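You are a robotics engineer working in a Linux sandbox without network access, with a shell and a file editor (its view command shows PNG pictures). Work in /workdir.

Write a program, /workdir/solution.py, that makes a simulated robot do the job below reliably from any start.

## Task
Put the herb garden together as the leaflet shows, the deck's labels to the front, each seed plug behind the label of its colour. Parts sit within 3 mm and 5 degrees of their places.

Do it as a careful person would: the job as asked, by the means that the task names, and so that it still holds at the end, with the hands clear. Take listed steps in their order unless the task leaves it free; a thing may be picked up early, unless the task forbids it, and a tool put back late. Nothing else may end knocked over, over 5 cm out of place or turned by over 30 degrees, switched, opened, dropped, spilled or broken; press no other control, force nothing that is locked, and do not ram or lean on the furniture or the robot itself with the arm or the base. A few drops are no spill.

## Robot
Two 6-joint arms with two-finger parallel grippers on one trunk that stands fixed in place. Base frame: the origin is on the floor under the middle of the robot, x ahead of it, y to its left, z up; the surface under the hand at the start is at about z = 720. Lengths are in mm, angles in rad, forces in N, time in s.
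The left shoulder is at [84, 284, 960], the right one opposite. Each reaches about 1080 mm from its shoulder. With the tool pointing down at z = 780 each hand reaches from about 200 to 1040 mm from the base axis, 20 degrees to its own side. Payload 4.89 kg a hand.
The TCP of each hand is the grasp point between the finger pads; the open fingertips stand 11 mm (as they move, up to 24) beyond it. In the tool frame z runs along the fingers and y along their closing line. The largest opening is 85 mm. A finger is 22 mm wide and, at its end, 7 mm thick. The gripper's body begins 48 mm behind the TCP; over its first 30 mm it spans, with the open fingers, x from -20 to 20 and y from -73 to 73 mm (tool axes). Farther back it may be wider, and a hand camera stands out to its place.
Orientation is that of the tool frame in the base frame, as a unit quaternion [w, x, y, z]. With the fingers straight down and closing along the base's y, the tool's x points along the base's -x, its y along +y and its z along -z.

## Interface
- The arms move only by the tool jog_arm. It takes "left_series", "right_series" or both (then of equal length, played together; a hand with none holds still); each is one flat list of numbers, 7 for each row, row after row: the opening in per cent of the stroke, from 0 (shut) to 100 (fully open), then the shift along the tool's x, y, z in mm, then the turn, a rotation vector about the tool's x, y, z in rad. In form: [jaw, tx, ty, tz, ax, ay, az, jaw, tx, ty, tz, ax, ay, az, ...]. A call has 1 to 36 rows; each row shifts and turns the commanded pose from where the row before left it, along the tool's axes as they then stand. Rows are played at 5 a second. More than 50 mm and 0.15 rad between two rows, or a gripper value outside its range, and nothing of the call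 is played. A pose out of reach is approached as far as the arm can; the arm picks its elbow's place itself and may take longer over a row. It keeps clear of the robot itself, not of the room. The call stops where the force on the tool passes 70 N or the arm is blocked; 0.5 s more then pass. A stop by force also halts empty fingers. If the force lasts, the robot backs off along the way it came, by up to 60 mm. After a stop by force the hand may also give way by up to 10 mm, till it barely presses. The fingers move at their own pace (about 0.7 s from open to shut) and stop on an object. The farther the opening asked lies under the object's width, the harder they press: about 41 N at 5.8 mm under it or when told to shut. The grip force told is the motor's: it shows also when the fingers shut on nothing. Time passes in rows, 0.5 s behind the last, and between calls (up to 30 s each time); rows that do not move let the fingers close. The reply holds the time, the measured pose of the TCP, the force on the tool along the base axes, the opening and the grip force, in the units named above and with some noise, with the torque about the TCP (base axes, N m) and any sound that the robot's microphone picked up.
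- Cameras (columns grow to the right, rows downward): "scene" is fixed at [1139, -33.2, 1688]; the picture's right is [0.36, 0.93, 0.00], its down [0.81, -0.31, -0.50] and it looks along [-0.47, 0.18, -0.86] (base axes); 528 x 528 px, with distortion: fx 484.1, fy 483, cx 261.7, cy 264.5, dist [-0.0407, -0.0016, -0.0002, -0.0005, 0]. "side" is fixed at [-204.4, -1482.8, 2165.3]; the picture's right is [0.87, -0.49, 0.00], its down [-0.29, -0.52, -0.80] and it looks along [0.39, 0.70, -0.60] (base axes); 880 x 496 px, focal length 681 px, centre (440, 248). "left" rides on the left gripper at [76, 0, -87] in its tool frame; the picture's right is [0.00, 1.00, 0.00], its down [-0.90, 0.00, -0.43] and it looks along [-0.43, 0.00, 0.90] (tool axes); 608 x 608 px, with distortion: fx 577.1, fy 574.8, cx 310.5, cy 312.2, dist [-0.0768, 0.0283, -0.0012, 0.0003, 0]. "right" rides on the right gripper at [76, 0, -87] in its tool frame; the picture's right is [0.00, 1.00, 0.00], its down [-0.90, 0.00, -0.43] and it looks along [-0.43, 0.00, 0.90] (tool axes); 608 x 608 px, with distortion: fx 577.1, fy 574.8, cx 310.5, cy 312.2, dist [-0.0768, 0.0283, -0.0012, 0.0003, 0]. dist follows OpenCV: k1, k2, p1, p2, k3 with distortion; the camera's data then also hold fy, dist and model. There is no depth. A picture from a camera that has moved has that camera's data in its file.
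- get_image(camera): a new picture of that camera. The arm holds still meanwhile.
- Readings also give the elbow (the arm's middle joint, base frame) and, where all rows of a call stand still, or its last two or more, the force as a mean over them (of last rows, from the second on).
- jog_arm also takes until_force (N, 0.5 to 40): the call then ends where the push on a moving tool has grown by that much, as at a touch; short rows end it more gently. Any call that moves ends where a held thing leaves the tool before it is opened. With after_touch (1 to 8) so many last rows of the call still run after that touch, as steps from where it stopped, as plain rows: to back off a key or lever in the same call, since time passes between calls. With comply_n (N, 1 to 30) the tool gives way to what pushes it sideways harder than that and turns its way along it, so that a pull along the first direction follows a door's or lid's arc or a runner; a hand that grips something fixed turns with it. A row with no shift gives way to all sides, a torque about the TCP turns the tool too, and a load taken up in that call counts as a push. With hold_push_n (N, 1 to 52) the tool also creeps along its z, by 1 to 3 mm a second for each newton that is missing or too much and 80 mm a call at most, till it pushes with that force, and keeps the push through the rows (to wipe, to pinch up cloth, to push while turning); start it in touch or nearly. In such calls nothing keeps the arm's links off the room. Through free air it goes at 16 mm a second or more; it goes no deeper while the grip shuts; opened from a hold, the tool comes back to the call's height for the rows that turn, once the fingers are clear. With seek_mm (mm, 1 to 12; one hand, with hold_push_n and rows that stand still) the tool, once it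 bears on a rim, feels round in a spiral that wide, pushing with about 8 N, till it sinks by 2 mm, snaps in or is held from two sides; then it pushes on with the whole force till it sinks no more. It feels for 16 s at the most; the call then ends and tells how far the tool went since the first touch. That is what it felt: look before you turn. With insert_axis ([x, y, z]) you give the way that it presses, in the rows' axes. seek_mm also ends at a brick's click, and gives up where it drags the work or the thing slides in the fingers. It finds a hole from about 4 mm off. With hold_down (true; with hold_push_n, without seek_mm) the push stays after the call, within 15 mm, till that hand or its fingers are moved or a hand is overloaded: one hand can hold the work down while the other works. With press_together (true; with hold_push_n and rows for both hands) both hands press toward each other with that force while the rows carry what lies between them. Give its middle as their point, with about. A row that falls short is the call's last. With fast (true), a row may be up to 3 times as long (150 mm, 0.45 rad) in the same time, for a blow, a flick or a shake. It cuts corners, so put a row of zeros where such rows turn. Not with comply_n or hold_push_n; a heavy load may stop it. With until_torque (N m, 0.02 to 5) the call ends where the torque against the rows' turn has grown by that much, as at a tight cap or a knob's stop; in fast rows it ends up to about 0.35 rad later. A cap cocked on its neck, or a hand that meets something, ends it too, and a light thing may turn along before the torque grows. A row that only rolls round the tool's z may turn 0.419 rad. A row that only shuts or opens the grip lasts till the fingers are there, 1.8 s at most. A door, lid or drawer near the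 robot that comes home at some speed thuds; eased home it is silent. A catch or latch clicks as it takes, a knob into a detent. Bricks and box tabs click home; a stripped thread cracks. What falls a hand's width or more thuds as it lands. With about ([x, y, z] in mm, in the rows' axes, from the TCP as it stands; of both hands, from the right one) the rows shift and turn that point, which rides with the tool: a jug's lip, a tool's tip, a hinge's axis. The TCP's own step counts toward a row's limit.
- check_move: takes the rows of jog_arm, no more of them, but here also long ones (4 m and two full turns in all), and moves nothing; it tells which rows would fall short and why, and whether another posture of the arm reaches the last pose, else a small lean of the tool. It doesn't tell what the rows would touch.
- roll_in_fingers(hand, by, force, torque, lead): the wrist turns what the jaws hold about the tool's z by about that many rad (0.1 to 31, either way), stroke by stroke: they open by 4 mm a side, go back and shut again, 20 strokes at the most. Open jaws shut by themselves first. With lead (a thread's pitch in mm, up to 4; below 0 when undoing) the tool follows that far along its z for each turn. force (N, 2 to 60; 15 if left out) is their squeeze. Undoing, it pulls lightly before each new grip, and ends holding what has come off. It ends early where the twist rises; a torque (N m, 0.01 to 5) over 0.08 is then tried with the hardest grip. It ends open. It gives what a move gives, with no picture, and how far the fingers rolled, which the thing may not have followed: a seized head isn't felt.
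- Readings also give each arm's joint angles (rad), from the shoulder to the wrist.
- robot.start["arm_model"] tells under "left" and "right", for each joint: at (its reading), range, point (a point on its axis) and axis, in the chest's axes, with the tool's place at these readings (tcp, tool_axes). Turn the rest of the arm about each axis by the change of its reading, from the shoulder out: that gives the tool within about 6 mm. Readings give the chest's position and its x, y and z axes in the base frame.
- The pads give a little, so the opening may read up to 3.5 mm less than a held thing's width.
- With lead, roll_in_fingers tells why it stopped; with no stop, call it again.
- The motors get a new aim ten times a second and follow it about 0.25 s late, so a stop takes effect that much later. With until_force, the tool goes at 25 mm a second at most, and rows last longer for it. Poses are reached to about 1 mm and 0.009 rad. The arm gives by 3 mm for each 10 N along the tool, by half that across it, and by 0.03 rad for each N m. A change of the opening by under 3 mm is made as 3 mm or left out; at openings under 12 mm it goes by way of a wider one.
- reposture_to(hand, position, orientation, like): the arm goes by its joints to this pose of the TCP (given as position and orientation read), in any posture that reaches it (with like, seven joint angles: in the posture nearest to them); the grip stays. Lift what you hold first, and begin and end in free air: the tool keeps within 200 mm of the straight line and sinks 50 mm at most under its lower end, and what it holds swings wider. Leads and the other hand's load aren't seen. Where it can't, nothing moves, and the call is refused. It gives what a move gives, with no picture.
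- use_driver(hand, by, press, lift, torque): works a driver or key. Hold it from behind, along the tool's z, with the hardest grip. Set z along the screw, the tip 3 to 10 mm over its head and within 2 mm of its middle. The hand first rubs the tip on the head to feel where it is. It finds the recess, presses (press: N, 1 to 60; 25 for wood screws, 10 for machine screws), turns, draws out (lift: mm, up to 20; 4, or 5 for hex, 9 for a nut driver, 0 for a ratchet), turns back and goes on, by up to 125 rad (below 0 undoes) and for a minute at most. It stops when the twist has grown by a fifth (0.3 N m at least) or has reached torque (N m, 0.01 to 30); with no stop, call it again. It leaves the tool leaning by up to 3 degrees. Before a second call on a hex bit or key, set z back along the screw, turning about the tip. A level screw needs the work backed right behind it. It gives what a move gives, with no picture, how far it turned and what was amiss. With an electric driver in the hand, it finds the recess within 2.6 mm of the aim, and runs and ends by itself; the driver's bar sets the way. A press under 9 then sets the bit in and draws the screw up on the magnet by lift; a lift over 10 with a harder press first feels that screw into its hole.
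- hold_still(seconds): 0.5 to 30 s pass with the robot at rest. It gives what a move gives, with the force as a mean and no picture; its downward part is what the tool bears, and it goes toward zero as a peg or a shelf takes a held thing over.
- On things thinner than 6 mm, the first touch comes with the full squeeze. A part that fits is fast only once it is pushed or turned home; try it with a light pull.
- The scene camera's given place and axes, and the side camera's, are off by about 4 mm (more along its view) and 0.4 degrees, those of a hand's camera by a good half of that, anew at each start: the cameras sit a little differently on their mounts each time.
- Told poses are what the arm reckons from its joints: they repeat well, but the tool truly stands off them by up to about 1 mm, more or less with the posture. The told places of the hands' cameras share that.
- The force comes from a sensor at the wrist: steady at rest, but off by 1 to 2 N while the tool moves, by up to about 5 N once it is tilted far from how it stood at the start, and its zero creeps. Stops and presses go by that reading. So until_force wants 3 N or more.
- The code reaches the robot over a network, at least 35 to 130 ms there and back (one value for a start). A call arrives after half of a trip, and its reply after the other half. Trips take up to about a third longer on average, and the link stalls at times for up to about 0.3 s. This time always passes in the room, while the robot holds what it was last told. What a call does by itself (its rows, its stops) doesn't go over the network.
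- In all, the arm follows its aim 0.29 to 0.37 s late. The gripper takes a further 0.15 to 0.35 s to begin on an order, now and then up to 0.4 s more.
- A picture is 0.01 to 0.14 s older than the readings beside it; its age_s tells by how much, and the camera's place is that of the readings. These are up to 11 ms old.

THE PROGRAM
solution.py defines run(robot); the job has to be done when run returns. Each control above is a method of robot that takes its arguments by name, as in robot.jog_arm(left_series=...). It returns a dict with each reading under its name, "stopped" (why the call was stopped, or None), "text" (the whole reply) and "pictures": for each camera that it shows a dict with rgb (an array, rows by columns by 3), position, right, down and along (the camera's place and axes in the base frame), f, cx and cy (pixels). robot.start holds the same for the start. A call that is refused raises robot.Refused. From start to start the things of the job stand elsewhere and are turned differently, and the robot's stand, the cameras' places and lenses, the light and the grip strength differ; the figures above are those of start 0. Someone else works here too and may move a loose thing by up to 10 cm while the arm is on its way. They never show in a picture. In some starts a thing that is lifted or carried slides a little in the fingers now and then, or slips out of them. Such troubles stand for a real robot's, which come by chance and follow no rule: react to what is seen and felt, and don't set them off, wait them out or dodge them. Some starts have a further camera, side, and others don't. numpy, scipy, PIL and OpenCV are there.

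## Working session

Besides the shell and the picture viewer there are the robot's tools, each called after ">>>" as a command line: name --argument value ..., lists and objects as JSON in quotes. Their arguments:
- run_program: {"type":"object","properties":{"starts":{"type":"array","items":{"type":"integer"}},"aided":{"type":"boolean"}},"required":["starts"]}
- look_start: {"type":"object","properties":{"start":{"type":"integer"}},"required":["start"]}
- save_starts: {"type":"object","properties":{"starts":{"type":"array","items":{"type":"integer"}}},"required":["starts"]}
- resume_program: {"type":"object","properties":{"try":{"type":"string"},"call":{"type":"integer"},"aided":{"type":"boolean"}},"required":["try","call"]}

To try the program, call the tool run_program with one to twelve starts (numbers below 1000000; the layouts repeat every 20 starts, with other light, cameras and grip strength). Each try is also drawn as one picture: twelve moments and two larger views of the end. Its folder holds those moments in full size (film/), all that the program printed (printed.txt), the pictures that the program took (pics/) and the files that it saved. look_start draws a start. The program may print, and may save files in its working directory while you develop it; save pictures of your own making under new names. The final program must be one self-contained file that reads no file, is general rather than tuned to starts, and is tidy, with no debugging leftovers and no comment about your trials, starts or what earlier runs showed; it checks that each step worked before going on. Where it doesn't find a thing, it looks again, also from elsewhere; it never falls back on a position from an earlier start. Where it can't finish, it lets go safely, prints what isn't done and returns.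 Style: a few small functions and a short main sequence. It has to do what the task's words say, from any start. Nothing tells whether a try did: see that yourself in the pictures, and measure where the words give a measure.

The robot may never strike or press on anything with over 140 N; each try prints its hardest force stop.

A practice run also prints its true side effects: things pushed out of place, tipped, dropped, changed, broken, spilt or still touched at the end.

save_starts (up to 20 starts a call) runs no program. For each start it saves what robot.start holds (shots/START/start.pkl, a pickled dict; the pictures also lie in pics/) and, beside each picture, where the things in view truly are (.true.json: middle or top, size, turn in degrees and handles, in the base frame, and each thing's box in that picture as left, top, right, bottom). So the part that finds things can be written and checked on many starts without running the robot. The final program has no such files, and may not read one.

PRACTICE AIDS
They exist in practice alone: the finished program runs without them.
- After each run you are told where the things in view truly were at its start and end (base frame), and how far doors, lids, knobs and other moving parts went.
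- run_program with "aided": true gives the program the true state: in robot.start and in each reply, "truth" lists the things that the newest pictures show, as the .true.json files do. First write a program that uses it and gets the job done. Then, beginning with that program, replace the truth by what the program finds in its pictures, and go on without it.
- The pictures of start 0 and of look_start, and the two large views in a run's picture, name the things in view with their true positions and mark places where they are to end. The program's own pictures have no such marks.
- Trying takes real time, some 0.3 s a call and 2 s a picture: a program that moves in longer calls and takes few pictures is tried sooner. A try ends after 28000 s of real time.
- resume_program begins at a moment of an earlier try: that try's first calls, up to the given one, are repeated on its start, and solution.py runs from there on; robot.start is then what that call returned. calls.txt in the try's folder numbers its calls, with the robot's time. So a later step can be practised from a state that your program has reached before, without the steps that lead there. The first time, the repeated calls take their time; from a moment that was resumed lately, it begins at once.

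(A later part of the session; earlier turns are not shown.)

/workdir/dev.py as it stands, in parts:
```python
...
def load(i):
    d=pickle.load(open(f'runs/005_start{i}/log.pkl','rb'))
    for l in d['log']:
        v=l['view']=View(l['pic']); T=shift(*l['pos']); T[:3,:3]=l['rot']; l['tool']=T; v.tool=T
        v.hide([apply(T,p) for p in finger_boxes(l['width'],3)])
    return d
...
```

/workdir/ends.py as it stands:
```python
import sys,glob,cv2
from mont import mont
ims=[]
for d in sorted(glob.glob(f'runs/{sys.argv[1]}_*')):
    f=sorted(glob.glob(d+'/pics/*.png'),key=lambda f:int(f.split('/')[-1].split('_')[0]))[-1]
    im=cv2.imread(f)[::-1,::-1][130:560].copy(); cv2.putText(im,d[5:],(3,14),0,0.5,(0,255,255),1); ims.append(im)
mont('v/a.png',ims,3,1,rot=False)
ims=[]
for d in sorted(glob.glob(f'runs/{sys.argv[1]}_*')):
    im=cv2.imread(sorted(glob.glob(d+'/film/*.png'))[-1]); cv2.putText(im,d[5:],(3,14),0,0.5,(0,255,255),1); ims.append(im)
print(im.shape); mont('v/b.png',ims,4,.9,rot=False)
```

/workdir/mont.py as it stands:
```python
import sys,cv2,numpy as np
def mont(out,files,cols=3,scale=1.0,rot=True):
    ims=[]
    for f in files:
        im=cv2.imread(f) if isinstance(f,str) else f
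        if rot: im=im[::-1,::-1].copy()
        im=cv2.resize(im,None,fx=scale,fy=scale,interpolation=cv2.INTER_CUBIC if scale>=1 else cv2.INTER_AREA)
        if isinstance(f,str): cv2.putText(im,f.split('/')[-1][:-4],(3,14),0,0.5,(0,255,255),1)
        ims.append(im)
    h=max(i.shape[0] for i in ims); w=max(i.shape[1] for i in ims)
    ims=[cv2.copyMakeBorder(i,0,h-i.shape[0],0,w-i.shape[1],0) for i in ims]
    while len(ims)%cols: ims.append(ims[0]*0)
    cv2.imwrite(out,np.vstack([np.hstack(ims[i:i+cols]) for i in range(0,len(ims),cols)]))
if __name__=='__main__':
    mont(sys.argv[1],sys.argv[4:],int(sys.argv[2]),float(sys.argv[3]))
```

>>> run_program --starts '[224,225,226,227,228,229,230,231,232,233,238,240]'

```text
start 224: the program ran to its end; ended at 1096 s after 609 calls; force stops 0; side effects: none; picture: runs/032_start224/film.png
truly, at the start (base frame, mm): herb garden tank middle [704.0, 31.0, 755.0], turned -91.0 degrees; planting deck middle [620.0, 450.0, 733.0], turned 25.0 degrees; net pot middle [653.0, 287.0, 745.0], turned 52.0 degrees; green seed plug middle [641.0, -205.0, 742.0], turned 42.0 degrees; grow dome middle [812.0, -156.0, 736.0], turned 129.0 degrees; net pot middle [524.0, -46.0, 745.0], turned 80.0 degrees; purple seed plug middle [721.0, -230.0, 742.0], turned -67.0 degrees; grow dome middle [685.0, -378.0, 736.0], turned -36.0 degrees; net pot middle [478.0, 183.0, 745.0], turned -46.0 degrees; yellow seed plug middle [493.0, -173.0, 742.0], turned -87.0 degrees; grow dome middle [594.0, -394.0, 736.0], turned 54.0 degrees; net pot middle [394.0, 203.0, 745.0], turned 177.0 degrees; orange seed plug middle [570.0, -197.0, 742.0], turned -102.0 degrees; grow dome middle [784.0, -259.0, 736.0], turned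 -147.0 degrees; net pot middle [836.0, 115.0, 745.0], turned 20.0 degrees; blue seed plug middle [635.0, -281.0, 742.0], turned -124.0 degrees
truly, at the end (base frame, mm): herb garden tank middle [706.0, 29.0, 755.0], turned -91.0 degrees; planting deck middle [706.0, 28.0, 796.0], turned -91.0 degrees; net pot middle [704.0, 28.0, 778.0], turned 11.0 degrees; green seed plug middle [705.0, 140.0, 793.0], turned 35.0 degrees; grow dome middle [706.0, 141.0, 808.0], turned 169.0 degrees; net pot middle [703.0, -28.0, 778.0], turned 38.0 degrees; purple seed plug middle [705.0, 84.0, 793.0], turned -58.0 degrees; grow dome middle [704.0, 29.0, 808.0], turned 12.0 degrees; net pot middle [706.0, 141.0, 778.0], turned -46.0 degrees; yellow seed plug middle [703.0, 29.0, 793.0], turned -78.0 degrees; grow dome middle [702.0, -84.0, 808.0], turned 92.0 degrees; net pot middle [702.0, -84.0, 778.0], turned 136.0 degrees; orange seed plug middle [703.0, -28.0, 793.0], turned -93.0 degrees; grow dome middle [705.0, 84.0, 808.0], turned -108.0 degrees; net pot middle [705.0, 84.0, 778.0], turned -28.0 degrees; blue seed plug middle [701.0, -84.0, 793.0], turned -115.0 degrees
Trouble: the deck has slid in the fingers and needs a new grip
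Trouble: the deck has slid in the fingers and needs a new grip
Trouble: the deck has slid in the fingers and needs a new grip
The herb garden is put together.

start 225: the program ran to its end; ended at 851 s after 470 calls; force stops 0; side effects: none; picture: runs/032_start225/film.png
truly, at the start (base frame, mm): herb garden tank middle [574.0, 89.0, 755.0], turned -88.0 degrees; planting deck middle [577.0, 480.0, 733.0], turned 5.0 degrees; net pot middle [346.0, 115.0, 745.0], turned -28.0 degrees; green seed plug middle [596.0, -156.0, 742.0], turned -69.0 degrees; grow dome middle [315.0, -302.0, 736.0], turned -95.0 degrees; net pot middle [362.0, 192.0, 745.0], turned 74.0 degrees; purple seed plug middle [679.0, -187.0, 742.0], turned 0.0 degrees; grow dome middle [399.0, -126.0, 736.0], turned -149.0 degrees; net pot middle [692.0, 616.0, 745.0], turned 130.0 degrees; yellow seed plug middle [463.0, -209.0, 742.0], turned -120.0 degrees; grow dome middle [708.0, 14.0, 736.0], turned 103.0 degrees; net pot middle [717.0, 234.0, 745.0], turned -174.0 degrees; orange seed plug middle [494.0, -132.0, 742.0], turned -108.0 degrees; grow dome middle [393.0, -358.0, 736.0], turned 129.0 degrees; net pot middle [284.0, 258.0, 745.0], turned -71.0 degrees; blue seed plug middle [634.0, -233.0, 742.0], turned -85.0 degrees
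truly, at the end (base frame, mm): herb garden tank middle [575.0, 87.0, 755.0], turned -88.0 degrees; planting deck middle [575.0, 87.0, 796.0], turned -88.0 degrees; net pot middle [569.0, 200.0, 778.0], turned -26.0 degrees; green seed plug middle [568.0, 199.0, 793.0], turned -77.0 degrees; grow dome middle [576.0, -25.0, 808.0], turned 36.0 degrees; net pot middle [571.0, 143.0, 778.0], turned 36.0 degrees; purple seed plug middle [571.0, 144.0, 793.0], turned 2.0 degrees; grow dome middle [568.0, 199.0, 808.0], turned -116.0 degrees; net pot middle [576.0, -25.0, 778.0], turned 42.0 degrees; yellow seed plug middle [573.0, 88.0, 793.0], turned -118.0 degrees; grow dome middle [573.0, 87.0, 808.0], turned 66.0 degrees; net pot middle [573.0, 87.0, 778.0], turned -131.0 degrees; orange seed plug middle [575.0, 31.0, 793.0], turned -106.0 degrees; grow dome middle [576.0, 31.0, 808.0], turned 91.0 degrees; net pot middle [575.0, 31.0, 778.0], turned -108.0 degrees; blue seed plug middle [576.0, -24.0, 793.0], turned -83.0 degrees
The herb garden is put together.

start 226: the program ran to its end; ended at 790 s after 476 calls; force stops 0; side effects: none; picture: runs/032_start226/film.png
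truly, at the start (base frame, mm): herb garden tank middle [618.0, 20.0, 755.0], turned -89.0 degrees; planting deck middle [626.0, 461.0, 733.0], turned -10.0 degrees; net pot middle [469.0, 286.0, 745.0], turned -105.0 degrees; green seed plug middle [563.0, -195.0, 742.0], turned -97.0 degrees; grow dome middle [677.0, -358.0, 736.0], turned -124.0 degrees; net pot middle [414.0, 204.0, 745.0], turned 125.0 degrees; purple seed plug middle [719.0, -172.0, 742.0], turned -78.0 degrees; grow dome middle [444.0, -169.0, 736.0], turned -95.0 degrees; net pot middle [745.0, 31.0, 745.0], turned 71.0 degrees; yellow seed plug middle [388.0, -126.0, 742.0], turned 46.0 degrees; grow dome middle [455.0, 22.0, 736.0], turned -178.0 degrees; net pot middle [593.0, 292.0, 745.0], turned -114.0 degrees; orange seed plug middle [535.0, -242.0, 742.0], turned 142.0 degrees; grow dome middle [602.0, -435.0, 736.0], turned 2.0 degrees; net pot middle [684.0, 289.0, 745.0], turned -125.0 degrees; blue seed plug middle [653.0, -212.0, 742.0], turned -71.0 degrees
truly, at the end (base frame, mm): herb garden tank middle [620.0, 20.0, 755.0], turned -90.0 degrees; planting deck middle [621.0, 19.0, 796.0], turned -90.0 degrees; net pot middle [619.0, -93.0, 778.0], turned -144.0 degrees; green seed plug middle [617.0, 131.0, 793.0], turned -125.0 degrees; grow dome middle [619.0, -37.0, 808.0], turned -164.0 degrees; net pot middle [618.0, 131.0, 778.0], turned 126.0 degrees; purple seed plug middle [618.0, 76.0, 793.0], turned -77.0 degrees; grow dome middle [618.0, 131.0, 808.0], turned -126.0 degrees; net pot middle [618.0, 75.0, 778.0], turned 112.0 degrees; yellow seed plug middle [619.0, 20.0, 793.0], turned 47.0 degrees; grow dome middle [619.0, 75.0, 808.0], turned 142.0 degrees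; net pot middle [619.0, 19.0, 778.0], turned -153.0 degrees; orange seed plug middle [619.0, -37.0, 793.0], turned 143.0 degrees; grow dome middle [619.0, -93.0, 808.0], turned -37.0 degrees; net pot middle [619.0, -37.0, 778.0], turned -165.0 degrees; blue seed plug middle [618.0, -93.0, 793.0], turned -21.0 degrees
The herb garden is put together.

start 227: the program ran to its end; ended at 850 s after 465 calls; force stops 0; side effects: none; picture: runs/032_start227/film.png
truly, at the start (base frame, mm): herb garden tank middle [544.0, 64.0, 755.0], turned -95.0 degrees; planting deck middle [601.0, 505.0, 733.0], turned 85.0 degrees; net pot middle [685.0, 228.0, 745.0], turned 120.0 degrees; green seed plug middle [551.0, -166.0, 742.0], turned -81.0 degrees; grow dome middle [386.0, -240.0, 736.0], turned -157.0 degrees; net pot middle [437.0, 265.0, 745.0], turned 165.0 degrees; purple seed plug middle [664.0, -129.0, 742.0], turned -98.0 degrees; grow dome middle [438.0, -444.0, 736.0], turned 95.0 degrees; net pot middle [589.0, 305.0, 745.0], turned 33.0 degrees; yellow seed plug middle [524.0, -265.0, 742.0], turned -103.0 degrees; grow dome middle [402.0, -356.0, 736.0], turned -64.0 degrees; net pot middle [436.0, 370.0, 745.0], turned 107.0 degrees; orange seed plug middle [489.0, -207.0, 742.0], turned -66.0 degrees; grow dome middle [621.0, -274.0, 736.0], turned 137.0 degrees; net pot middle [692.0, -29.0, 745.0], turned -41.0 degrees; blue seed plug middle [608.0, -175.0, 742.0], turned -99.0 degrees
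truly, at the end (base frame, mm): herb garden tank middle [545.0, 61.0, 755.0], turned -95.0 degrees; planting deck middle [546.0, 61.0, 796.0], turned -95.0 degrees; net pot middle [544.0, 61.0, 778.0], turned 74.0 degrees; green seed plug middle [552.0, 173.0, 793.0], turned -25.0 degrees; grow dome middle [544.0, 60.0, 808.0], turned 158.0 degrees; net pot middle [552.0, 173.0, 778.0], turned 160.0 degrees; purple seed plug middle [549.0, 116.0, 793.0], turned -103.0 degrees; grow dome middle [534.0, -51.0, 808.0], turned 50.0 degrees; net pot middle [549.0, 117.0, 778.0], turned 69.0 degrees; yellow seed plug middle [543.0, 60.0, 793.0], turned -98.0 degrees; grow dome middle [539.0, 4.0, 808.0], turned -109.0 degrees; net pot middle [534.0, -51.0, 778.0], turned 61.0 degrees; orange seed plug middle [539.0, 6.0, 793.0], turned -61.0 degrees; grow dome middle [553.0, 173.0, 808.0], turned 161.0 degrees; net pot middle [539.0, 5.0, 778.0], turned -86.0 degrees; blue seed plug middle [534.0, -50.0, 793.0], turned -94.0 degrees
The herb garden is put together.

start 228: the program ran to its end; ended at 853 s after 507 calls; force stops 0; side effects: none; picture: runs/032_start228/film.png
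truly, at the start (base frame, mm): herb garden tank middle [673.0, -37.0, 755.0], turned -91.0 degrees; planting deck middle [592.0, 422.0, 733.0], turned -1.0 degrees; net pot middle [631.0, 224.0, 745.0], turned 128.0 degrees; green seed plug middle [588.0, -265.0, 742.0], turned -110.0 degrees; grow dome middle [346.0, -259.0, 736.0], turned -35.0 degrees; net pot middle [438.0, 259.0, 745.0], turned 78.0 degrees; purple seed plug middle [797.0, -197.0, 742.0], turned 75.0 degrees; grow dome middle [634.0, -396.0, 736.0], turned -28.0 degrees; net pot middle [553.0, 187.0, 745.0], turned -178.0 degrees; yellow seed plug middle [464.0, -265.0, 742.0], turned -68.0 degrees; grow dome middle [391.0, -405.0, 736.0], turned -66.0 degrees; net pot middle [652.0, 300.0, 745.0], turned 13.0 degrees; orange seed plug middle [540.0, -298.0, 742.0], turned 67.0 degrees; grow dome middle [754.0, -375.0, 736.0], turned -147.0 degrees; net pot middle [789.0, -13.0, 745.0], turned -80.0 degrees; blue seed plug middle [739.0, -296.0, 742.0], turned -117.0 degrees
truly, at the end (base frame, mm): herb garden tank middle [675.0, -39.0, 755.0], turned -91.0 degrees; planting deck middle [675.0, -40.0, 796.0], turned -91.0 degrees; net pot middle [674.0, 16.0, 778.0], turned 167.0 degrees; green seed plug middle [675.0, 72.0, 793.0], turned -101.0 degrees; grow dome middle [675.0, 16.0, 808.0], turned -76.0 degrees; net pot middle [671.0, -152.0, 778.0], turned 37.0 degrees; purple seed plug middle [674.0, 16.0, 793.0], turned 74.0 degrees; grow dome middle [673.0, -40.0, 808.0], turned -70.0 degrees; net pot middle [675.0, 72.0, 778.0], turned -178.0 degrees; yellow seed plug middle [673.0, -40.0, 793.0], turned -69.0 degrees; grow dome middle [672.0, -152.0, 808.0], turned -118.0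 degrees; net pot middle [674.0, -40.0, 778.0], turned -28.0 degrees; orange seed plug middle [672.0, -96.0, 793.0], turned 66.0 degrees; grow dome middle [676.0, 73.0, 808.0], turned -117.0 degrees; net pot middle [672.0, -95.0, 778.0], turned -40.0 degrees; blue seed plug middle [671.0, -152.0, 793.0], turned -119.0 degrees
Trouble: the deck has slid in the fingers and needs a new grip
The herb garden is put together.

start 229: the program ran to its end; ended at 781 s after 465 calls; force stops 0; side effects: none; picture: runs/032_start229/film.png
truly, at the start (base frame, mm): herb garden tank middle [748.0, 15.0, 755.0], turned -88.0 degrees; planting deck middle [748.0, 432.0, 733.0], turned 173.0 degrees; net pot middle [628.0, 247.0, 745.0], turned -13.0 degrees; green seed plug middle [710.0, -241.0, 742.0], turned -39.0 degrees; grow dome middle [833.0, -332.0, 736.0], turned 80.0 degrees; net pot middle [505.0, 85.0, 745.0], turned 11.0 degrees; purple seed plug middle [885.0, -200.0, 742.0], turned 43.0 degrees; grow dome middle [863.0, -417.0, 736.0], turned 57.0 degrees; net pot middle [865.0, 34.0, 745.0], turned -121.0 degrees; yellow seed plug middle [525.0, -233.0, 742.0], turned -109.0 degrees; grow dome middle [720.0, -407.0, 736.0], turned 36.0 degrees; net pot middle [775.0, 308.0, 745.0], turned -138.0 degrees; orange seed plug middle [639.0, -301.0, 742.0], turned -106.0 degrees; grow dome middle [871.0, -122.0, 736.0], turned -179.0 degrees; net pot middle [470.0, 160.0, 745.0], turned -111.0 degrees; blue seed plug middle [708.0, -326.0, 742.0], turned -99.0 degrees
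truly, at the end (base frame, mm): herb garden tank middle [750.0, 14.0, 755.0], turned -88.0 degrees; planting deck middle [750.0, 13.0, 796.0], turned -88.0 degrees; net pot middle [747.0, 69.0, 778.0], turned -52.0 degrees; green seed plug middle [745.0, 126.0, 793.0], turned -37.0 degrees; grow dome middle [746.0, 69.0, 808.0], turned 120.0 degrees; net pot middle [745.0, 125.0, 778.0], turned 14.0 degrees; purple seed plug middle [747.0, 70.0, 793.0], turned 44.0 degrees; grow dome middle [751.0, -98.0, 808.0], turned 98.0 degrees; net pot middle [751.0, -99.0, 778.0], turned -159.0 degrees; yellow seed plug middle [749.0, 13.0, 793.0], turned -108.0 degrees; grow dome middle [750.0, -43.0, 808.0], turned -2.0 degrees; net pot middle [749.0, 13.0, 778.0], turned -175.0 degrees; orange seed plug middle [748.0, -43.0, 793.0], turned -105.0 degrees; grow dome middle [745.0, 125.0, 808.0], turned 143.0 degrees; net pot middle [749.0, -43.0, 778.0], turned -148.0 degrees; blue seed plug middle [751.0, -99.0, 793.0], turned -98.0 degrees
The herb garden is put together.

start 230: the program ran to its end; ended at 874 s after 505 calls; force stops 0; side effects: none; picture: runs/032_start230/film.png
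truly, at the start (base frame, mm): herb garden tank middle [685.0, 27.0, 755.0], turned -90.0 degrees; planting deck middle [656.0, 464.0, 733.0], turned 9.0 degrees; net pot middle [828.0, 21.0, 745.0], turned 88.0 degrees; green seed plug middle [563.0, -137.0, 742.0], turned -98.0 degrees; grow dome middle [824.0, -92.0, 736.0], turned -114.0 degrees; net pot middle [728.0, 280.0, 745.0], turned -164.0 degrees; purple seed plug middle [832.0, -171.0, 742.0], turned 111.0 degrees; grow dome middle [770.0, -233.0, 736.0], turned -138.0 degrees; net pot middle [801.0, 113.0, 745.0], turned -6.0 degrees; yellow seed plug middle [489.0, -144.0, 742.0], turned -54.0 degrees; grow dome middle [617.0, -375.0, 736.0], turned -115.0 degrees; net pot middle [512.0, 99.0, 745.0], turned 20.0 degrees; orange seed plug middle [566.0, -73.0, 742.0], turned 94.0 degrees; grow dome middle [524.0, -292.0, 736.0], turned -75.0 degrees; net pot middle [746.0, 349.0, 745.0], turned 64.0 degrees; blue seed plug middle [602.0, -253.0, 742.0], turned -83.0 degrees
truly, at the end (base frame, mm): herb garden tank middle [687.0, 26.0, 755.0], turned -90.0 degrees; planting deck middle [687.0, 26.0, 796.0], turned -90.0 degrees; net pot middle [686.0, 26.0, 778.0], turned 35.0 degrees; green seed plug middle [685.0, 138.0, 793.0], turned -99.0 degrees; grow dome middle [686.0, 138.0, 808.0], turned -74.0 degrees; net pot middle [685.0, -31.0, 778.0], turned 156.0 degrees; purple seed plug middle [686.0, 82.0, 793.0], turned 110.0 degrees; grow dome middle [686.0, 81.0, 808.0], turned -177.0 degrees; net pot middle [686.0, 81.0, 778.0], turned 33.0 degrees; yellow seed plug middle [686.0, 26.0, 793.0], turned -55.0 degrees; grow dome middle [685.0, -86.0, 808.0], turned -65.0 degrees; net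 pot middle [686.0, 137.0, 778.0], turned 20.0 degrees; orange seed plug middle [685.0, -30.0, 793.0], turned 93.0 degrees; grow dome middle [685.0, 26.0, 808.0], turned -36.0 degrees; net pot middle [685.0, -87.0, 778.0], turned 25.0 degrees; blue seed plug middle [685.0, -87.0, 793.0], turned -83.0 degrees
Trouble: the dome is no longer where it was
The herb garden is put together.

start 231: the program ran to its end; ended at 964 s after 521 calls; force stops 0; side effects: none; picture: runs/032_start231/film.png
truly, at the start (base frame, mm): herb garden tank middle [542.0, 32.0, 755.0], turned -88.0 degrees; planting deck middle [569.0, 487.0, 733.0], turned 6.0 degrees; net pot middle [347.0, 68.0, 745.0], turned -151.0 degrees; green seed plug middle [564.0, -234.0, 742.0], turned -103.0 degrees; grow dome middle [334.0, -252.0, 736.0], turned 123.0 degrees; net pot middle [572.0, 294.0, 745.0], turned -85.0 degrees; purple seed plug middle [665.0, -101.0, 742.0], turned 20.0 degrees; grow dome middle [467.0, -368.0, 736.0], turned -19.0 degrees; net pot middle [354.0, 143.0, 745.0], turned 119.0 degrees; yellow seed plug middle [444.0, -305.0, 742.0], turned -74.0 degrees; grow dome middle [337.0, -6.0, 736.0], turned -22.0 degrees; net pot middle [259.0, 185.0, 745.0], turned 150.0 degrees; orange seed plug middle [375.0, -104.0, 742.0], turned -73.0 degrees; grow dome middle [652.0, -236.0, 736.0], turned 174.0 degrees; net pot middle [512.0, 347.0, 745.0], turned -178.0 degrees; blue seed plug middle [404.0, -197.0, 742.0], turned -76.0 degrees
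truly, at the end (base frame, mm): herb garden tank middle [544.0, 31.0, 755.0], turned -89.0 degrees; planting deck middle [544.0, 31.0, 796.0], turned -89.0 degrees; net pot middle [540.0, 143.0, 778.0], turned -150.0 degrees; green seed plug middle [540.0, 142.0, 793.0], turned -101.0 degrees; grow dome middle [544.0, -26.0, 808.0], turned 83.0 degrees; net pot middle [541.0, 87.0, 778.0], turned -123.0 degrees; purple seed plug middle [542.0, 86.0, 793.0], turned 14.0 degrees; grow dome middle [543.0, 30.0, 808.0], turned -55.0 degrees; net pot middle [543.0, 30.0, 778.0], turned 80.0 degrees; yellow seed plug middle [543.0, 31.0, 793.0], turned -73.0 degrees; grow dome middle [542.0, 86.0, 808.0], turned -61.0 degrees; net pot middle [545.0, -81.0, 778.0], turned -169.0 degrees; orange seed plug middle [544.0, -25.0, 793.0], turned -73.0 degrees; grow dome middle [541.0, 143.0, 808.0], turned -155.0 degrees; net pot middle [544.0, -25.0, 778.0], turned 143.0 degrees; blue seed plug middle [544.0, -82.0, 793.0], turned -75.0 degrees
Trouble: the deck has slid in the fingers and needs a new grip
The herb garden is put together.

start 232: the program ran to its end; ended at 963 s after 522 calls; force stops 0; side effects: none; picture: runs/032_start232/film.png
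truly, at the start (base frame, mm): herb garden tank middle [634.0, 130.0, 755.0], turned 107.0 degrees; planting deck middle [460.0, 597.0, 733.0], turned -174.0 degrees; net pot middle [346.0, 121.0, 745.0], turned 57.0 degrees; green seed plug middle [551.0, -103.0, 742.0], turned -103.0 degrees; grow dome middle [516.0, -221.0, 736.0], turned -97.0 degrees; net pot middle [318.0, 379.0, 745.0], turned 170.0 degrees; purple seed plug middle [622.0, -94.0, 742.0], turned 134.0 degrees; grow dome middle [674.0, -289.0, 736.0], turned -179.0 degrees; net pot middle [531.0, 366.0, 745.0], turned -13.0 degrees; yellow seed plug middle [376.0, -41.0, 742.0], turned -91.0 degrees; grow dome middle [628.0, -159.0, 736.0], turned -133.0 degrees; net pot middle [560.0, 437.0, 745.0], turned -14.0 degrees; orange seed plug middle [440.0, -97.0, 742.0], turned 40.0 degrees; grow dome middle [298.0, -155.0, 736.0], turned 19.0 degrees; net pot middle [431.0, 362.0, 745.0], turned -145.0 degrees; blue seed plug middle [553.0, -150.0, 742.0], turned -88.0 degrees
truly, at the end (base frame, mm): herb garden tank middle [632.0, 131.0, 755.0], turned 107.0 degrees; planting deck middle [632.0, 130.0, 796.0], turned 107.0 degrees; net pot middle [667.0, 23.0, 778.0], turned 53.0 degrees; green seed plug middle [666.0, 23.0, 793.0], turned -66.0 degrees; grow dome middle [619.0, 184.0, 808.0], turned -121.0 degrees; net pot middle [603.0, 239.0, 778.0], turned 147.0 degrees; purple seed plug middle [650.0, 76.0, 793.0], turned 111.0 degrees; grow dome middle [603.0, 239.0, 808.0], turned -123.0 degrees; net pot middle [651.0, 77.0, 778.0], turned -36.0 degrees; yellow seed plug middle [634.0, 131.0, 793.0], turned -105.0 degrees; grow dome middle [667.0, 24.0, 808.0], turned -157.0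 degrees; net pot middle [619.0, 184.0, 778.0], turned -39.0 degrees; orange seed plug middle [619.0, 185.0, 793.0], turned 36.0 degrees; grow dome middle [651.0, 77.0, 808.0], turned -5.0 degrees; net pot middle [635.0, 131.0, 778.0], turned -169.0 degrees; blue seed plug middle [603.0, 240.0, 793.0], turned -101.0 degrees
Trouble: the pot is no longer where it was
Trouble: the left hand did not get to its goal (stopped in row 6 (left hand): the held thing left the tool; the commanded pose is now the measured one)
The herb garden is put together.

start 233: the program ran to its end; ended at 907 s after 501 calls; force stops 0; side effects: none; picture: runs/032_start233/film.png
truly, at the start (base frame, mm): herb garden tank middle [535.0, 77.0, 755.0], turned -90.0 degrees; planting deck middle [566.0, 496.0, 733.0], turned -2.0 degrees; net pot middle [673.0, 158.0, 745.0], turned -32.0 degrees; green seed plug middle [397.0, -49.0, 742.0], turned 87.0 degrees; grow dome middle [454.0, -338.0, 736.0], turned 140.0 degrees; net pot middle [466.0, 385.0, 745.0], turned -154.0 degrees; purple seed plug middle [622.0, -156.0, 742.0], turned 33.0 degrees; grow dome middle [594.0, -403.0, 736.0], turned -120.0 degrees; net pot middle [371.0, 262.0, 745.0], turned 150.0 degrees; yellow seed plug middle [547.0, -148.0, 742.0], turned -61.0 degrees; grow dome middle [362.0, -205.0, 736.0], turned -123.0 degrees; net pot middle [442.0, 179.0, 745.0], turned -38.0 degrees; orange seed plug middle [470.0, -206.0, 742.0], turned -86.0 degrees; grow dome middle [436.0, -480.0, 736.0], turned -53.0 degrees; net pot middle [459.0, 611.0, 745.0], turned 57.0 degrees; blue seed plug middle [397.0, -113.0, 742.0], turned -66.0 degrees
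truly, at the end (base frame, mm): herb garden tank middle [536.0, 76.0, 755.0], turned -90.0 degrees; planting deck middle [537.0, 75.0, 796.0], turned -90.0 degrees; net pot middle [535.0, 131.0, 778.0], turned -117.0 degrees; green seed plug middle [534.0, 187.0, 793.0], turned 86.0 degrees; grow dome middle [535.0, 75.0, 808.0], turned 99.0 degrees; net pot middle [535.0, 19.0, 778.0], turned 157.0 degrees; purple seed plug middle [535.0, 132.0, 793.0], turned 33.0 degrees; grow dome middle [535.0, 19.0, 808.0], turned -160.0 degrees; net pot middle [535.0, 76.0, 778.0], turned 110.0 degrees; yellow seed plug middle [535.0, 75.0, 793.0], turned 9.0 degrees; grow dome middle [536.0, 132.0, 808.0], turned -83.0 degrees; net pot middle [534.0, 187.0, 778.0], turned -39.0 degrees; orange seed plug middle [534.0, 19.0, 793.0], turned -86.0 degrees; grow dome middle [535.0, -37.0, 808.0], turned -93.0 degrees; net pot middle [535.0, -37.0, 778.0], turned 17.0 degrees; blue seed plug middle [534.0, -36.0, 793.0], turned -66.0 degrees
Trouble: the left hand did not get to its goal (stopped in row 6 (left hand): the held thing left the tool; the commanded pose is now the measured one)
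The herb garden is put together.

start 238: the program ran to its end; ended at 848 s after 477 calls; force stops 0; side effects: none; picture: runs/032_start238/film.png
truly, at the start (base frame, mm): herb garden tank middle [677.0, 121.0, 755.0], turned -91.0 degrees; planting deck middle [700.0, 539.0, 733.0], turned 0.0 degrees; net pot middle [460.0, 159.0, 745.0], turned -101.0 degrees; green seed plug middle [644.0, -98.0, 742.0], turned -83.0 degrees; grow dome middle [823.0, -142.0, 736.0], turned -70.0 degrees; net pot middle [521.0, 357.0, 745.0], turned -95.0 degrees; purple seed plug middle [723.0, -143.0, 742.0], turned -93.0 degrees; grow dome middle [488.0, -74.0, 736.0], turned 138.0 degrees; net pot middle [669.0, 632.0, 745.0], turned -5.0 degrees; yellow seed plug middle [612.0, -157.0, 742.0], turned -87.0 degrees; grow dome middle [816.0, -34.0, 736.0], turned 161.0 degrees; net pot middle [815.0, 227.0, 745.0], turned 126.0 degrees; orange seed plug middle [476.0, -1.0, 742.0], turned 16.0 degrees; grow dome middle [453.0, -149.0, 736.0], turned -144.0 degrees; net pot middle [601.0, 415.0, 745.0], turned 118.0 degrees; blue seed plug middle [750.0, -194.0, 742.0], turned -113.0 degrees
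truly, at the end (base frame, mm): herb garden tank middle [678.0, 119.0, 755.0], turned -91.0 degrees; planting deck middle [678.0, 120.0, 796.0], turned -91.0 degrees; net pot middle [679.0, 231.0, 778.0], turned -104.0 degrees; green seed plug middle [678.0, 232.0, 793.0], turned -145.0 degrees; grow dome middle [674.0, 7.0, 808.0], turned -112.0 degrees; net pot middle [677.0, 119.0, 778.0], turned -137.0 degrees; purple seed plug middle [677.0, 176.0, 793.0], turned -85.0 degrees; grow dome middle [679.0, 231.0, 808.0], turned 106.0 degrees; net pot middle [674.0, 7.0, 778.0], turned -46.0 degrees; yellow seed plug middle [676.0, 119.0, 793.0], turned -88.0 degrees; grow dome middle [676.0, 119.0, 808.0], turned 121.0 degrees; net pot middle [677.0, 175.0, 778.0], turned 85.0 degrees; orange seed plug middle [675.0, 63.0, 793.0], turned 15.0 degrees; grow dome middle [675.0, 63.0, 808.0], turned 176.0 degrees; net pot middle [675.0, 63.0, 778.0], turned 77.0 degrees; blue seed plug middle [673.0, 7.0, 793.0], turned -104.0 degrees
The herb garden is put together.

start 240: the program ran to its end; ended at 924 s after 506 calls; force stops 0; side effects: none; picture: runs/032_start240/film.png
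truly, at the start (base frame, mm): herb garden tank middle [677.0, 182.0, 755.0], turned -92.0 degrees; planting deck middle [700.0, 589.0, 733.0], turned 0.0 degrees; net pot middle [786.0, 108.0, 745.0], turned -152.0 degrees; green seed plug middle [676.0, -46.0, 742.0], turned -15.0 degrees; grow dome middle [489.0, -106.0, 736.0], turned 158.0 degrees; net pot middle [431.0, 213.0, 745.0], turned -80.0 degrees; purple seed plug middle [839.0, -57.0, 742.0], turned 26.0 degrees; grow dome middle [683.0, -200.0, 736.0], turned -106.0 degrees; net pot middle [828.0, 350.0, 745.0], turned 173.0 degrees; yellow seed plug middle [558.0, -111.0, 742.0], turned 51.0 degrees; grow dome middle [596.0, -249.0, 736.0], turned -147.0 degrees; net pot middle [532.0, 701.0, 745.0], turned -141.0 degrees; orange seed plug middle [550.0, -6.0, 742.0], turned -52.0 degrees; grow dome middle [798.0, -178.0, 736.0], turned 93.0 degrees; net pot middle [797.0, 248.0, 745.0], turned -80.0 degrees; blue seed plug middle [791.0, -109.0, 742.0], turned 38.0 degrees
truly, at the end (base frame, mm): herb garden tank middle [678.0, 181.0, 755.0], turned -93.0 degrees; planting deck middle [679.0, 180.0, 796.0], turned -93.0 degrees; net pot middle [677.0, 180.0, 778.0], turned 166.0 degrees; green seed plug middle [682.0, 292.0, 793.0], turned 53.0 degrees; grow dome middle [679.0, 235.0, 808.0], turned 110.0 degrees; net pot middle [682.0, 292.0, 778.0], turned -81.0 degrees; purple seed plug middle [679.0, 236.0, 793.0], turned 25.0 degrees; grow dome middle [677.0, 179.0, 808.0], turned -148.0 degrees; net pot middle [672.0, 68.0, 778.0], turned 40.0 degrees; yellow seed plug middle [677.0, 180.0, 793.0], turned 49.0 degrees; grow dome middle [674.0, 124.0, 808.0], turned 170.0 degrees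; net pot middle [674.0, 124.0, 778.0], turned 176.0 degrees; orange seed plug middle [674.0, 124.0, 793.0], turned -54.0 degrees; grow dome middle [672.0, 68.0, 808.0], turned 51.0 degrees; net pot middle [679.0, 235.0, 778.0], turned -123.0 degrees; blue seed plug middle [671.0, 68.0, 793.0], turned 45.0 degrees
Trouble: the dome is no longer where it was
The herb garden is put together.
```

```bash
cd /workdir && python3 ends.py 032; cat replay.py
```

```text
(400, 640, 3)
"""offline replay of the pictures of a run (up to the first touch-dependent decision)"""
exec(open('dev.py').read())
class Stop(Exception): pass
class Fake:
    Refused=type('Refused',(Exception,),{})
    def __init__(s,run,last):
        s.files=[f for f in sorted(glob.glob(f'runs/{run}/pics/*.png'),key=lambda f:int(f.split('/')[-1].split('_')[0])) if not f.split('/')[-1].startswith('000')]
        s.last=last; s.pose={}; s.width={'left':85,'right':85}
        for side in s.width: s.pose[side]=s.tool(json.load(open(f'runs/{run}/pics/000_{side}.json')))
        s.start=s.reply(); s.start['pictures']={k:{'position':apply(T,CAMERA)} for k,T in s.pose.items()}
    def tool(s,p):
        T=shift(*p['position']); T[:3,:3]=Rotation.from_matrix(np.array([p[k] for k in('right','down','along')]).T).as_matrix()
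        return T@inverse(MOUNT)
    def reply(s,stopped=None):
        r={'stopped':stopped}
        for side,T in s.pose.items():
            x,y,z,w=Rotation.from_matrix(T[:3,:3]).as_quat(); r[side+'_position']=T[:3,3]; r[side+'_orientation']=[w,x,y,z]; r[side+'_width']=s.width[side]
        return r
    def jog_arm(s,**kw):
        side='left' if 'left_series' in kw else 'right'
        for row in np.reshape(kw[side+'_series'],(-1,7)): s.pose[side]=s.pose[side]@shift(*row[1:4])@turn(*np.degrees(row[4:]))
        s.width[side]=max(row[0]*.85,6)
        if kw.get('until_force')==5: s.pose[side]=raised(s.pose[side],7); return s.reply('touch')
        return s.reply()
    def get_image(s,camera):
        f=s.files.pop(0); s.n=int(f.split('/')[-1].split('_')[0]); assert camera in f,(camera,f)
        if s.n>s.last: raise Stop
        p=json.load(open(f[:-4]+'.json')); p['rgb']=cv2.imread(f)[...,::-1]; s.pose[camera]=s.tool(p); s.raw=cv2.imread(f)
        for h in B[0].hands:
            if h.side==camera: h.read(s.reply())
        return {'pictures':{camera:p}}
_p=json.load(open('start0/pics/000_left.json')); _T=shift(*_p['position']); _T[:3,:3]=Rotation.from_matrix(np.array([_p[k] for k in('right','down','along')]).T).as_matrix()
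MOUNT=inverse(shift(690.4,396.8,1023.1)@turn(y=180))@_T; MOUNT[:3,3]=CAMERA
B=[]; V={}
def off_truth(*a): return ''
def snap(*a): return 'SNAP'
def resume(b,t): B[:]=[b]; return ''
def log(*a):
    if a and not QUIET: print(getattr(R[0],'n',0),*(' '.join(str(p6(x) if getattr(x,'shape',0)==(4,4) else round(float(x),2) if isinstance(x,(float,np.floating)) else x).split()) for x in a))
_look=Hand.look
def look(self):
    v=_look(self); v.raw=R[0].raw; v.tool=self.pose; c=copy(v); c.hold=self.hold; c.tank=B[0].tank.pose; c.orig=v; V[R[0].n]=c; return v
Hand.look=look
R=[None]; QUIET=False
def replay(name,last):
    R[0]=Fake(name,last); V.clear()
    try: run(R[0])
    except Stop: pass
if __name__=='__main__': replay(sys.argv[1],int(sys.argv[2]))
```

View /workdir/v/a.png

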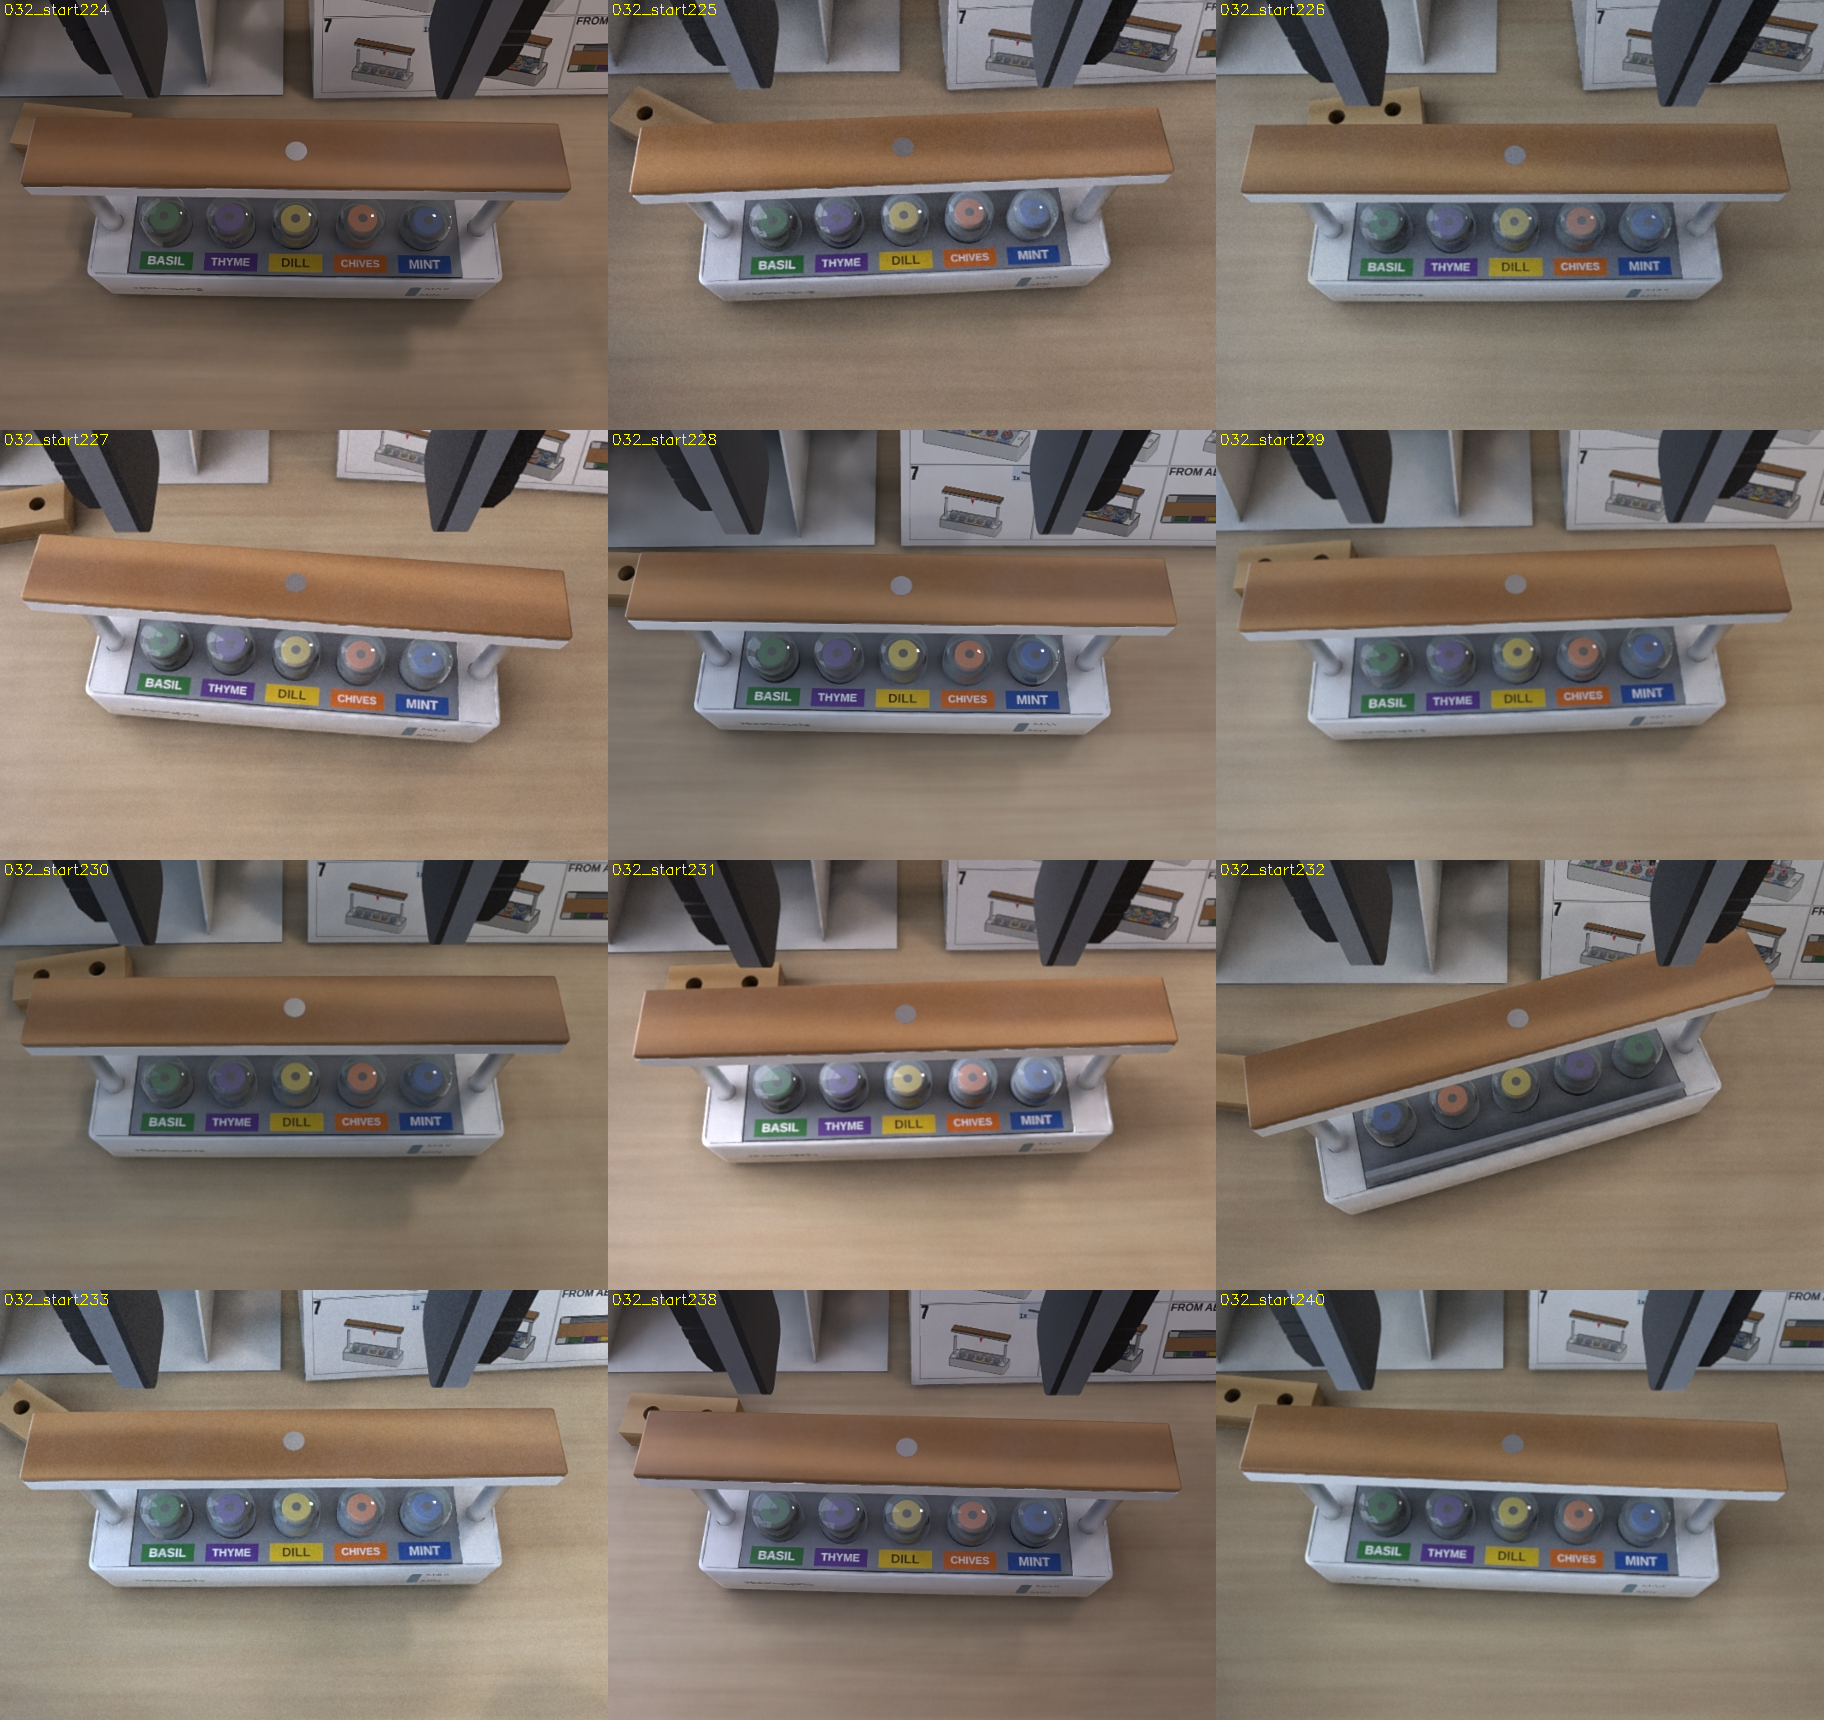

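```bash
cd /workdir && for r in 032_start224:210 032_start228:130 032_start231:130 029_start223:130; do echo == $r; timeout 280 python3 replay.py ${r%:*} ${r#*:} 2>&1 | grep -E "hold|TROUBLE|PICK|Error" | cut -c1-130 | head -40; done
```

```text
== 032_start224:210
59 PICK deck left [619.6 451.2 720. ] [0. 0. 1.] 0.5 [25.07 0. 0. ]
68 hold [-0.01 0.52 0.54 0. 0. 0. ] 0.95 6 
71 hold [-0.01 0.32 5.61 0. 0. 0. ] 1.0 6 
71 TROUBLE the deck has slid in the fingers and needs a new grip
112 PICK deck left [619.73 451.7 720. ] [0. 0. 1.] 0.5 [25. 0. 0.]
120 hold [-0.12 0.98 -0.37 0. 0. 0. ] 0.97 6 
122 hold [-0.06 0.05 0.23 0. 0. 0. ] 0.93 6 
124 hold [-0.01 -0.09 0.2 0. 0. 0. ] 0.95 6 
127 hold [-0.08 0.08 4.02 0. 0. 0. ] 0.93 6 
    return place(bench, hand, inverse(bench.tank.pose) @ tool @ hand.hold)
    check_hold(hand)
  File "src/f_work.py", line 173, in check_hold
    v=_look(self); v.raw=R[0].raw; v.tool=self.pose; c=copy(v); c.hold=self.hold; c.tank=B[0].tank.pose; c.orig=v; V[R[0].n]=c; re
AssertionError: ('left', 'runs/032_start224/pics/141_right.png')
== 032_start228:130
58 PICK deck left [593.52 421.54 720. ] [0. 0. 1.] 3.91 [-1.03 15. 0. ]
67 hold [ 0.03 0.04 -0.78 0. 0. 0. ] 1.0 6 
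70 hold [1.78 0.26 8.26 0. 0. 0. ] 0.99 6 
70 TROUBLE the deck has slid in the fingers and needs a new grip
111 PICK deck left [595.65 419.48 720. ] [0. 0. 1.] 3.49 [-1.07 0. -0. ]
119 hold [ 0.07 0.69 -0.21 0. 0. 0. ] 1.0 6 
121 hold [ 0.03 0.08 -0. 0. 0. 0. ] 1.0 6 
123 hold [0.07 0.01 0.02 0. 0. 0. ] 1.0 6 
125 hold [ 0.02 0.03 -0.01 0. 0. 0. ] 1.0 6 
128 hold [ 0.01 -0. 0.03 0. 0. 0. ] 1.0 6 
130 hold [ 0. -0. 0.03 0. 0. 0. ] 1.0 6 
== 032_start231:130
59 PICK deck left [568.6 486.23 720. ] [0. 0. 1.] 1.23 [6.21 0. 0. ]
68 hold [-0.33 -0.25 -1.09 0. 0. 0. ] 0.91 6 
71 hold [-0.34 -0.2 0.49 0. 0. 0. ] 0.91 6 
73 hold [-0.28 -0.16 7.23 0. 0. 0. ] 0.98 6 
73 TROUBLE the deck has slid in the fingers and needs a new grip
114 PICK deck left [568.01 485.23 720. ] [0. 0. 1.] 0.73 [6.26 0. 0. ]
122 hold [-0.09 -0.52 -0.58 0. 0. 0. ] 0.99 6 
124 hold [-0.11 -0.07 0.29 0. 0. 0. ] 1.0 6 
126 hold [-0.09 -0.06 0.19 0. 0. 0. ] 0.99 6 
128 hold [-0.06 -0.05 0.13 0. 0. 0. ] 1.0 6 
== 029_start223:130
71 PICK deck left [631.19 416.14 720. ] [0. 0. 1.] 3.54 [7.07 0. 0. ]
79 hold [ 0.06 -0.32 0.7 0. 0. 0. ] 1.0 6 
82 hold [0.07 0.14 3.47 0. 0. 0. ] 1.0 6 
82 TROUBLE the deck has slid in the fingers and needs a new grip
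    v=_look(self); v.raw=R[0].raw; v.tool=self.pose; c=copy(v); c.hold=self.hold; c.tank=B[0].tank.pose; c.orig=v; V[R[0].n]=c; re
AssertionError: ('right', 'runs/029_start223/pics/084_left.png')
```

```bash
cd /workdir && for s in 232 233; do echo == $s; python3 - <<E
import glob,json
fs=sorted(glob.glob('runs/032_start$s/pics/*.json'),key=lambda f:int(f.split('/')[-1].split('_')[0]))
prev=None;hi=False
for f in fs:
    p=json.load(open(f))['position']; h=1265<p[2]<1285
    if h and not hi and prev: print('survey begins',f.split('/')[-1],'before:',[(g.split('/')[-1][:-5],[round(x) for x in json.load(open(g))['position']]) for g in fs[max(fs.index(f)-3,0):fs.index(f)]])
    hi=h;prev=f
E
done
```

```text
== 232
survey begins 004_right.json before: [('000_scene', [152, -639, 1444]), ('000_side', [1089, -460, 1444]), ('000_right', [524, -235, 1133])]
survey begins 185_right.json before: [('160_left', [565, 161, 984]), ('172_left', [482, 437, 961]), ('177_left', [484, 437, 871])]
survey begins 197_left.json before: [('189_right', [590, -60, 1274]), ('191_right', [480, -61, 1274]), ('193_right', [642, 41, 1093])]
survey begins 574_left.json before: [('562_left', [718, 104, 1128]), ('564_left', [647, 343, 1129]), ('567_left', [612, 201, 1056])]
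== 233
survey begins 004_right.json before: [('000_scene', [1008, -765, 1879]), ('000_side', [106, -11, 1909]), ('000_right', [455, -387, 1173])]
survey begins 146_right.json before: [('129_left', [599, 158, 961]), ('134_left', [598, 160, 871]), ('137_left', [598, 159, 932])]
survey begins 159_left.json before: [('151_right', [590, -60, 1275]), ('153_right', [480, -60, 1275]), ('155_right', [614, -14, 1099])]
survey begins 553_left.json before: [('539_left', [461, 276, 1129]), ('541_left', [460, 28, 1134]), ('544_left', [536, 153, 1061])]
```

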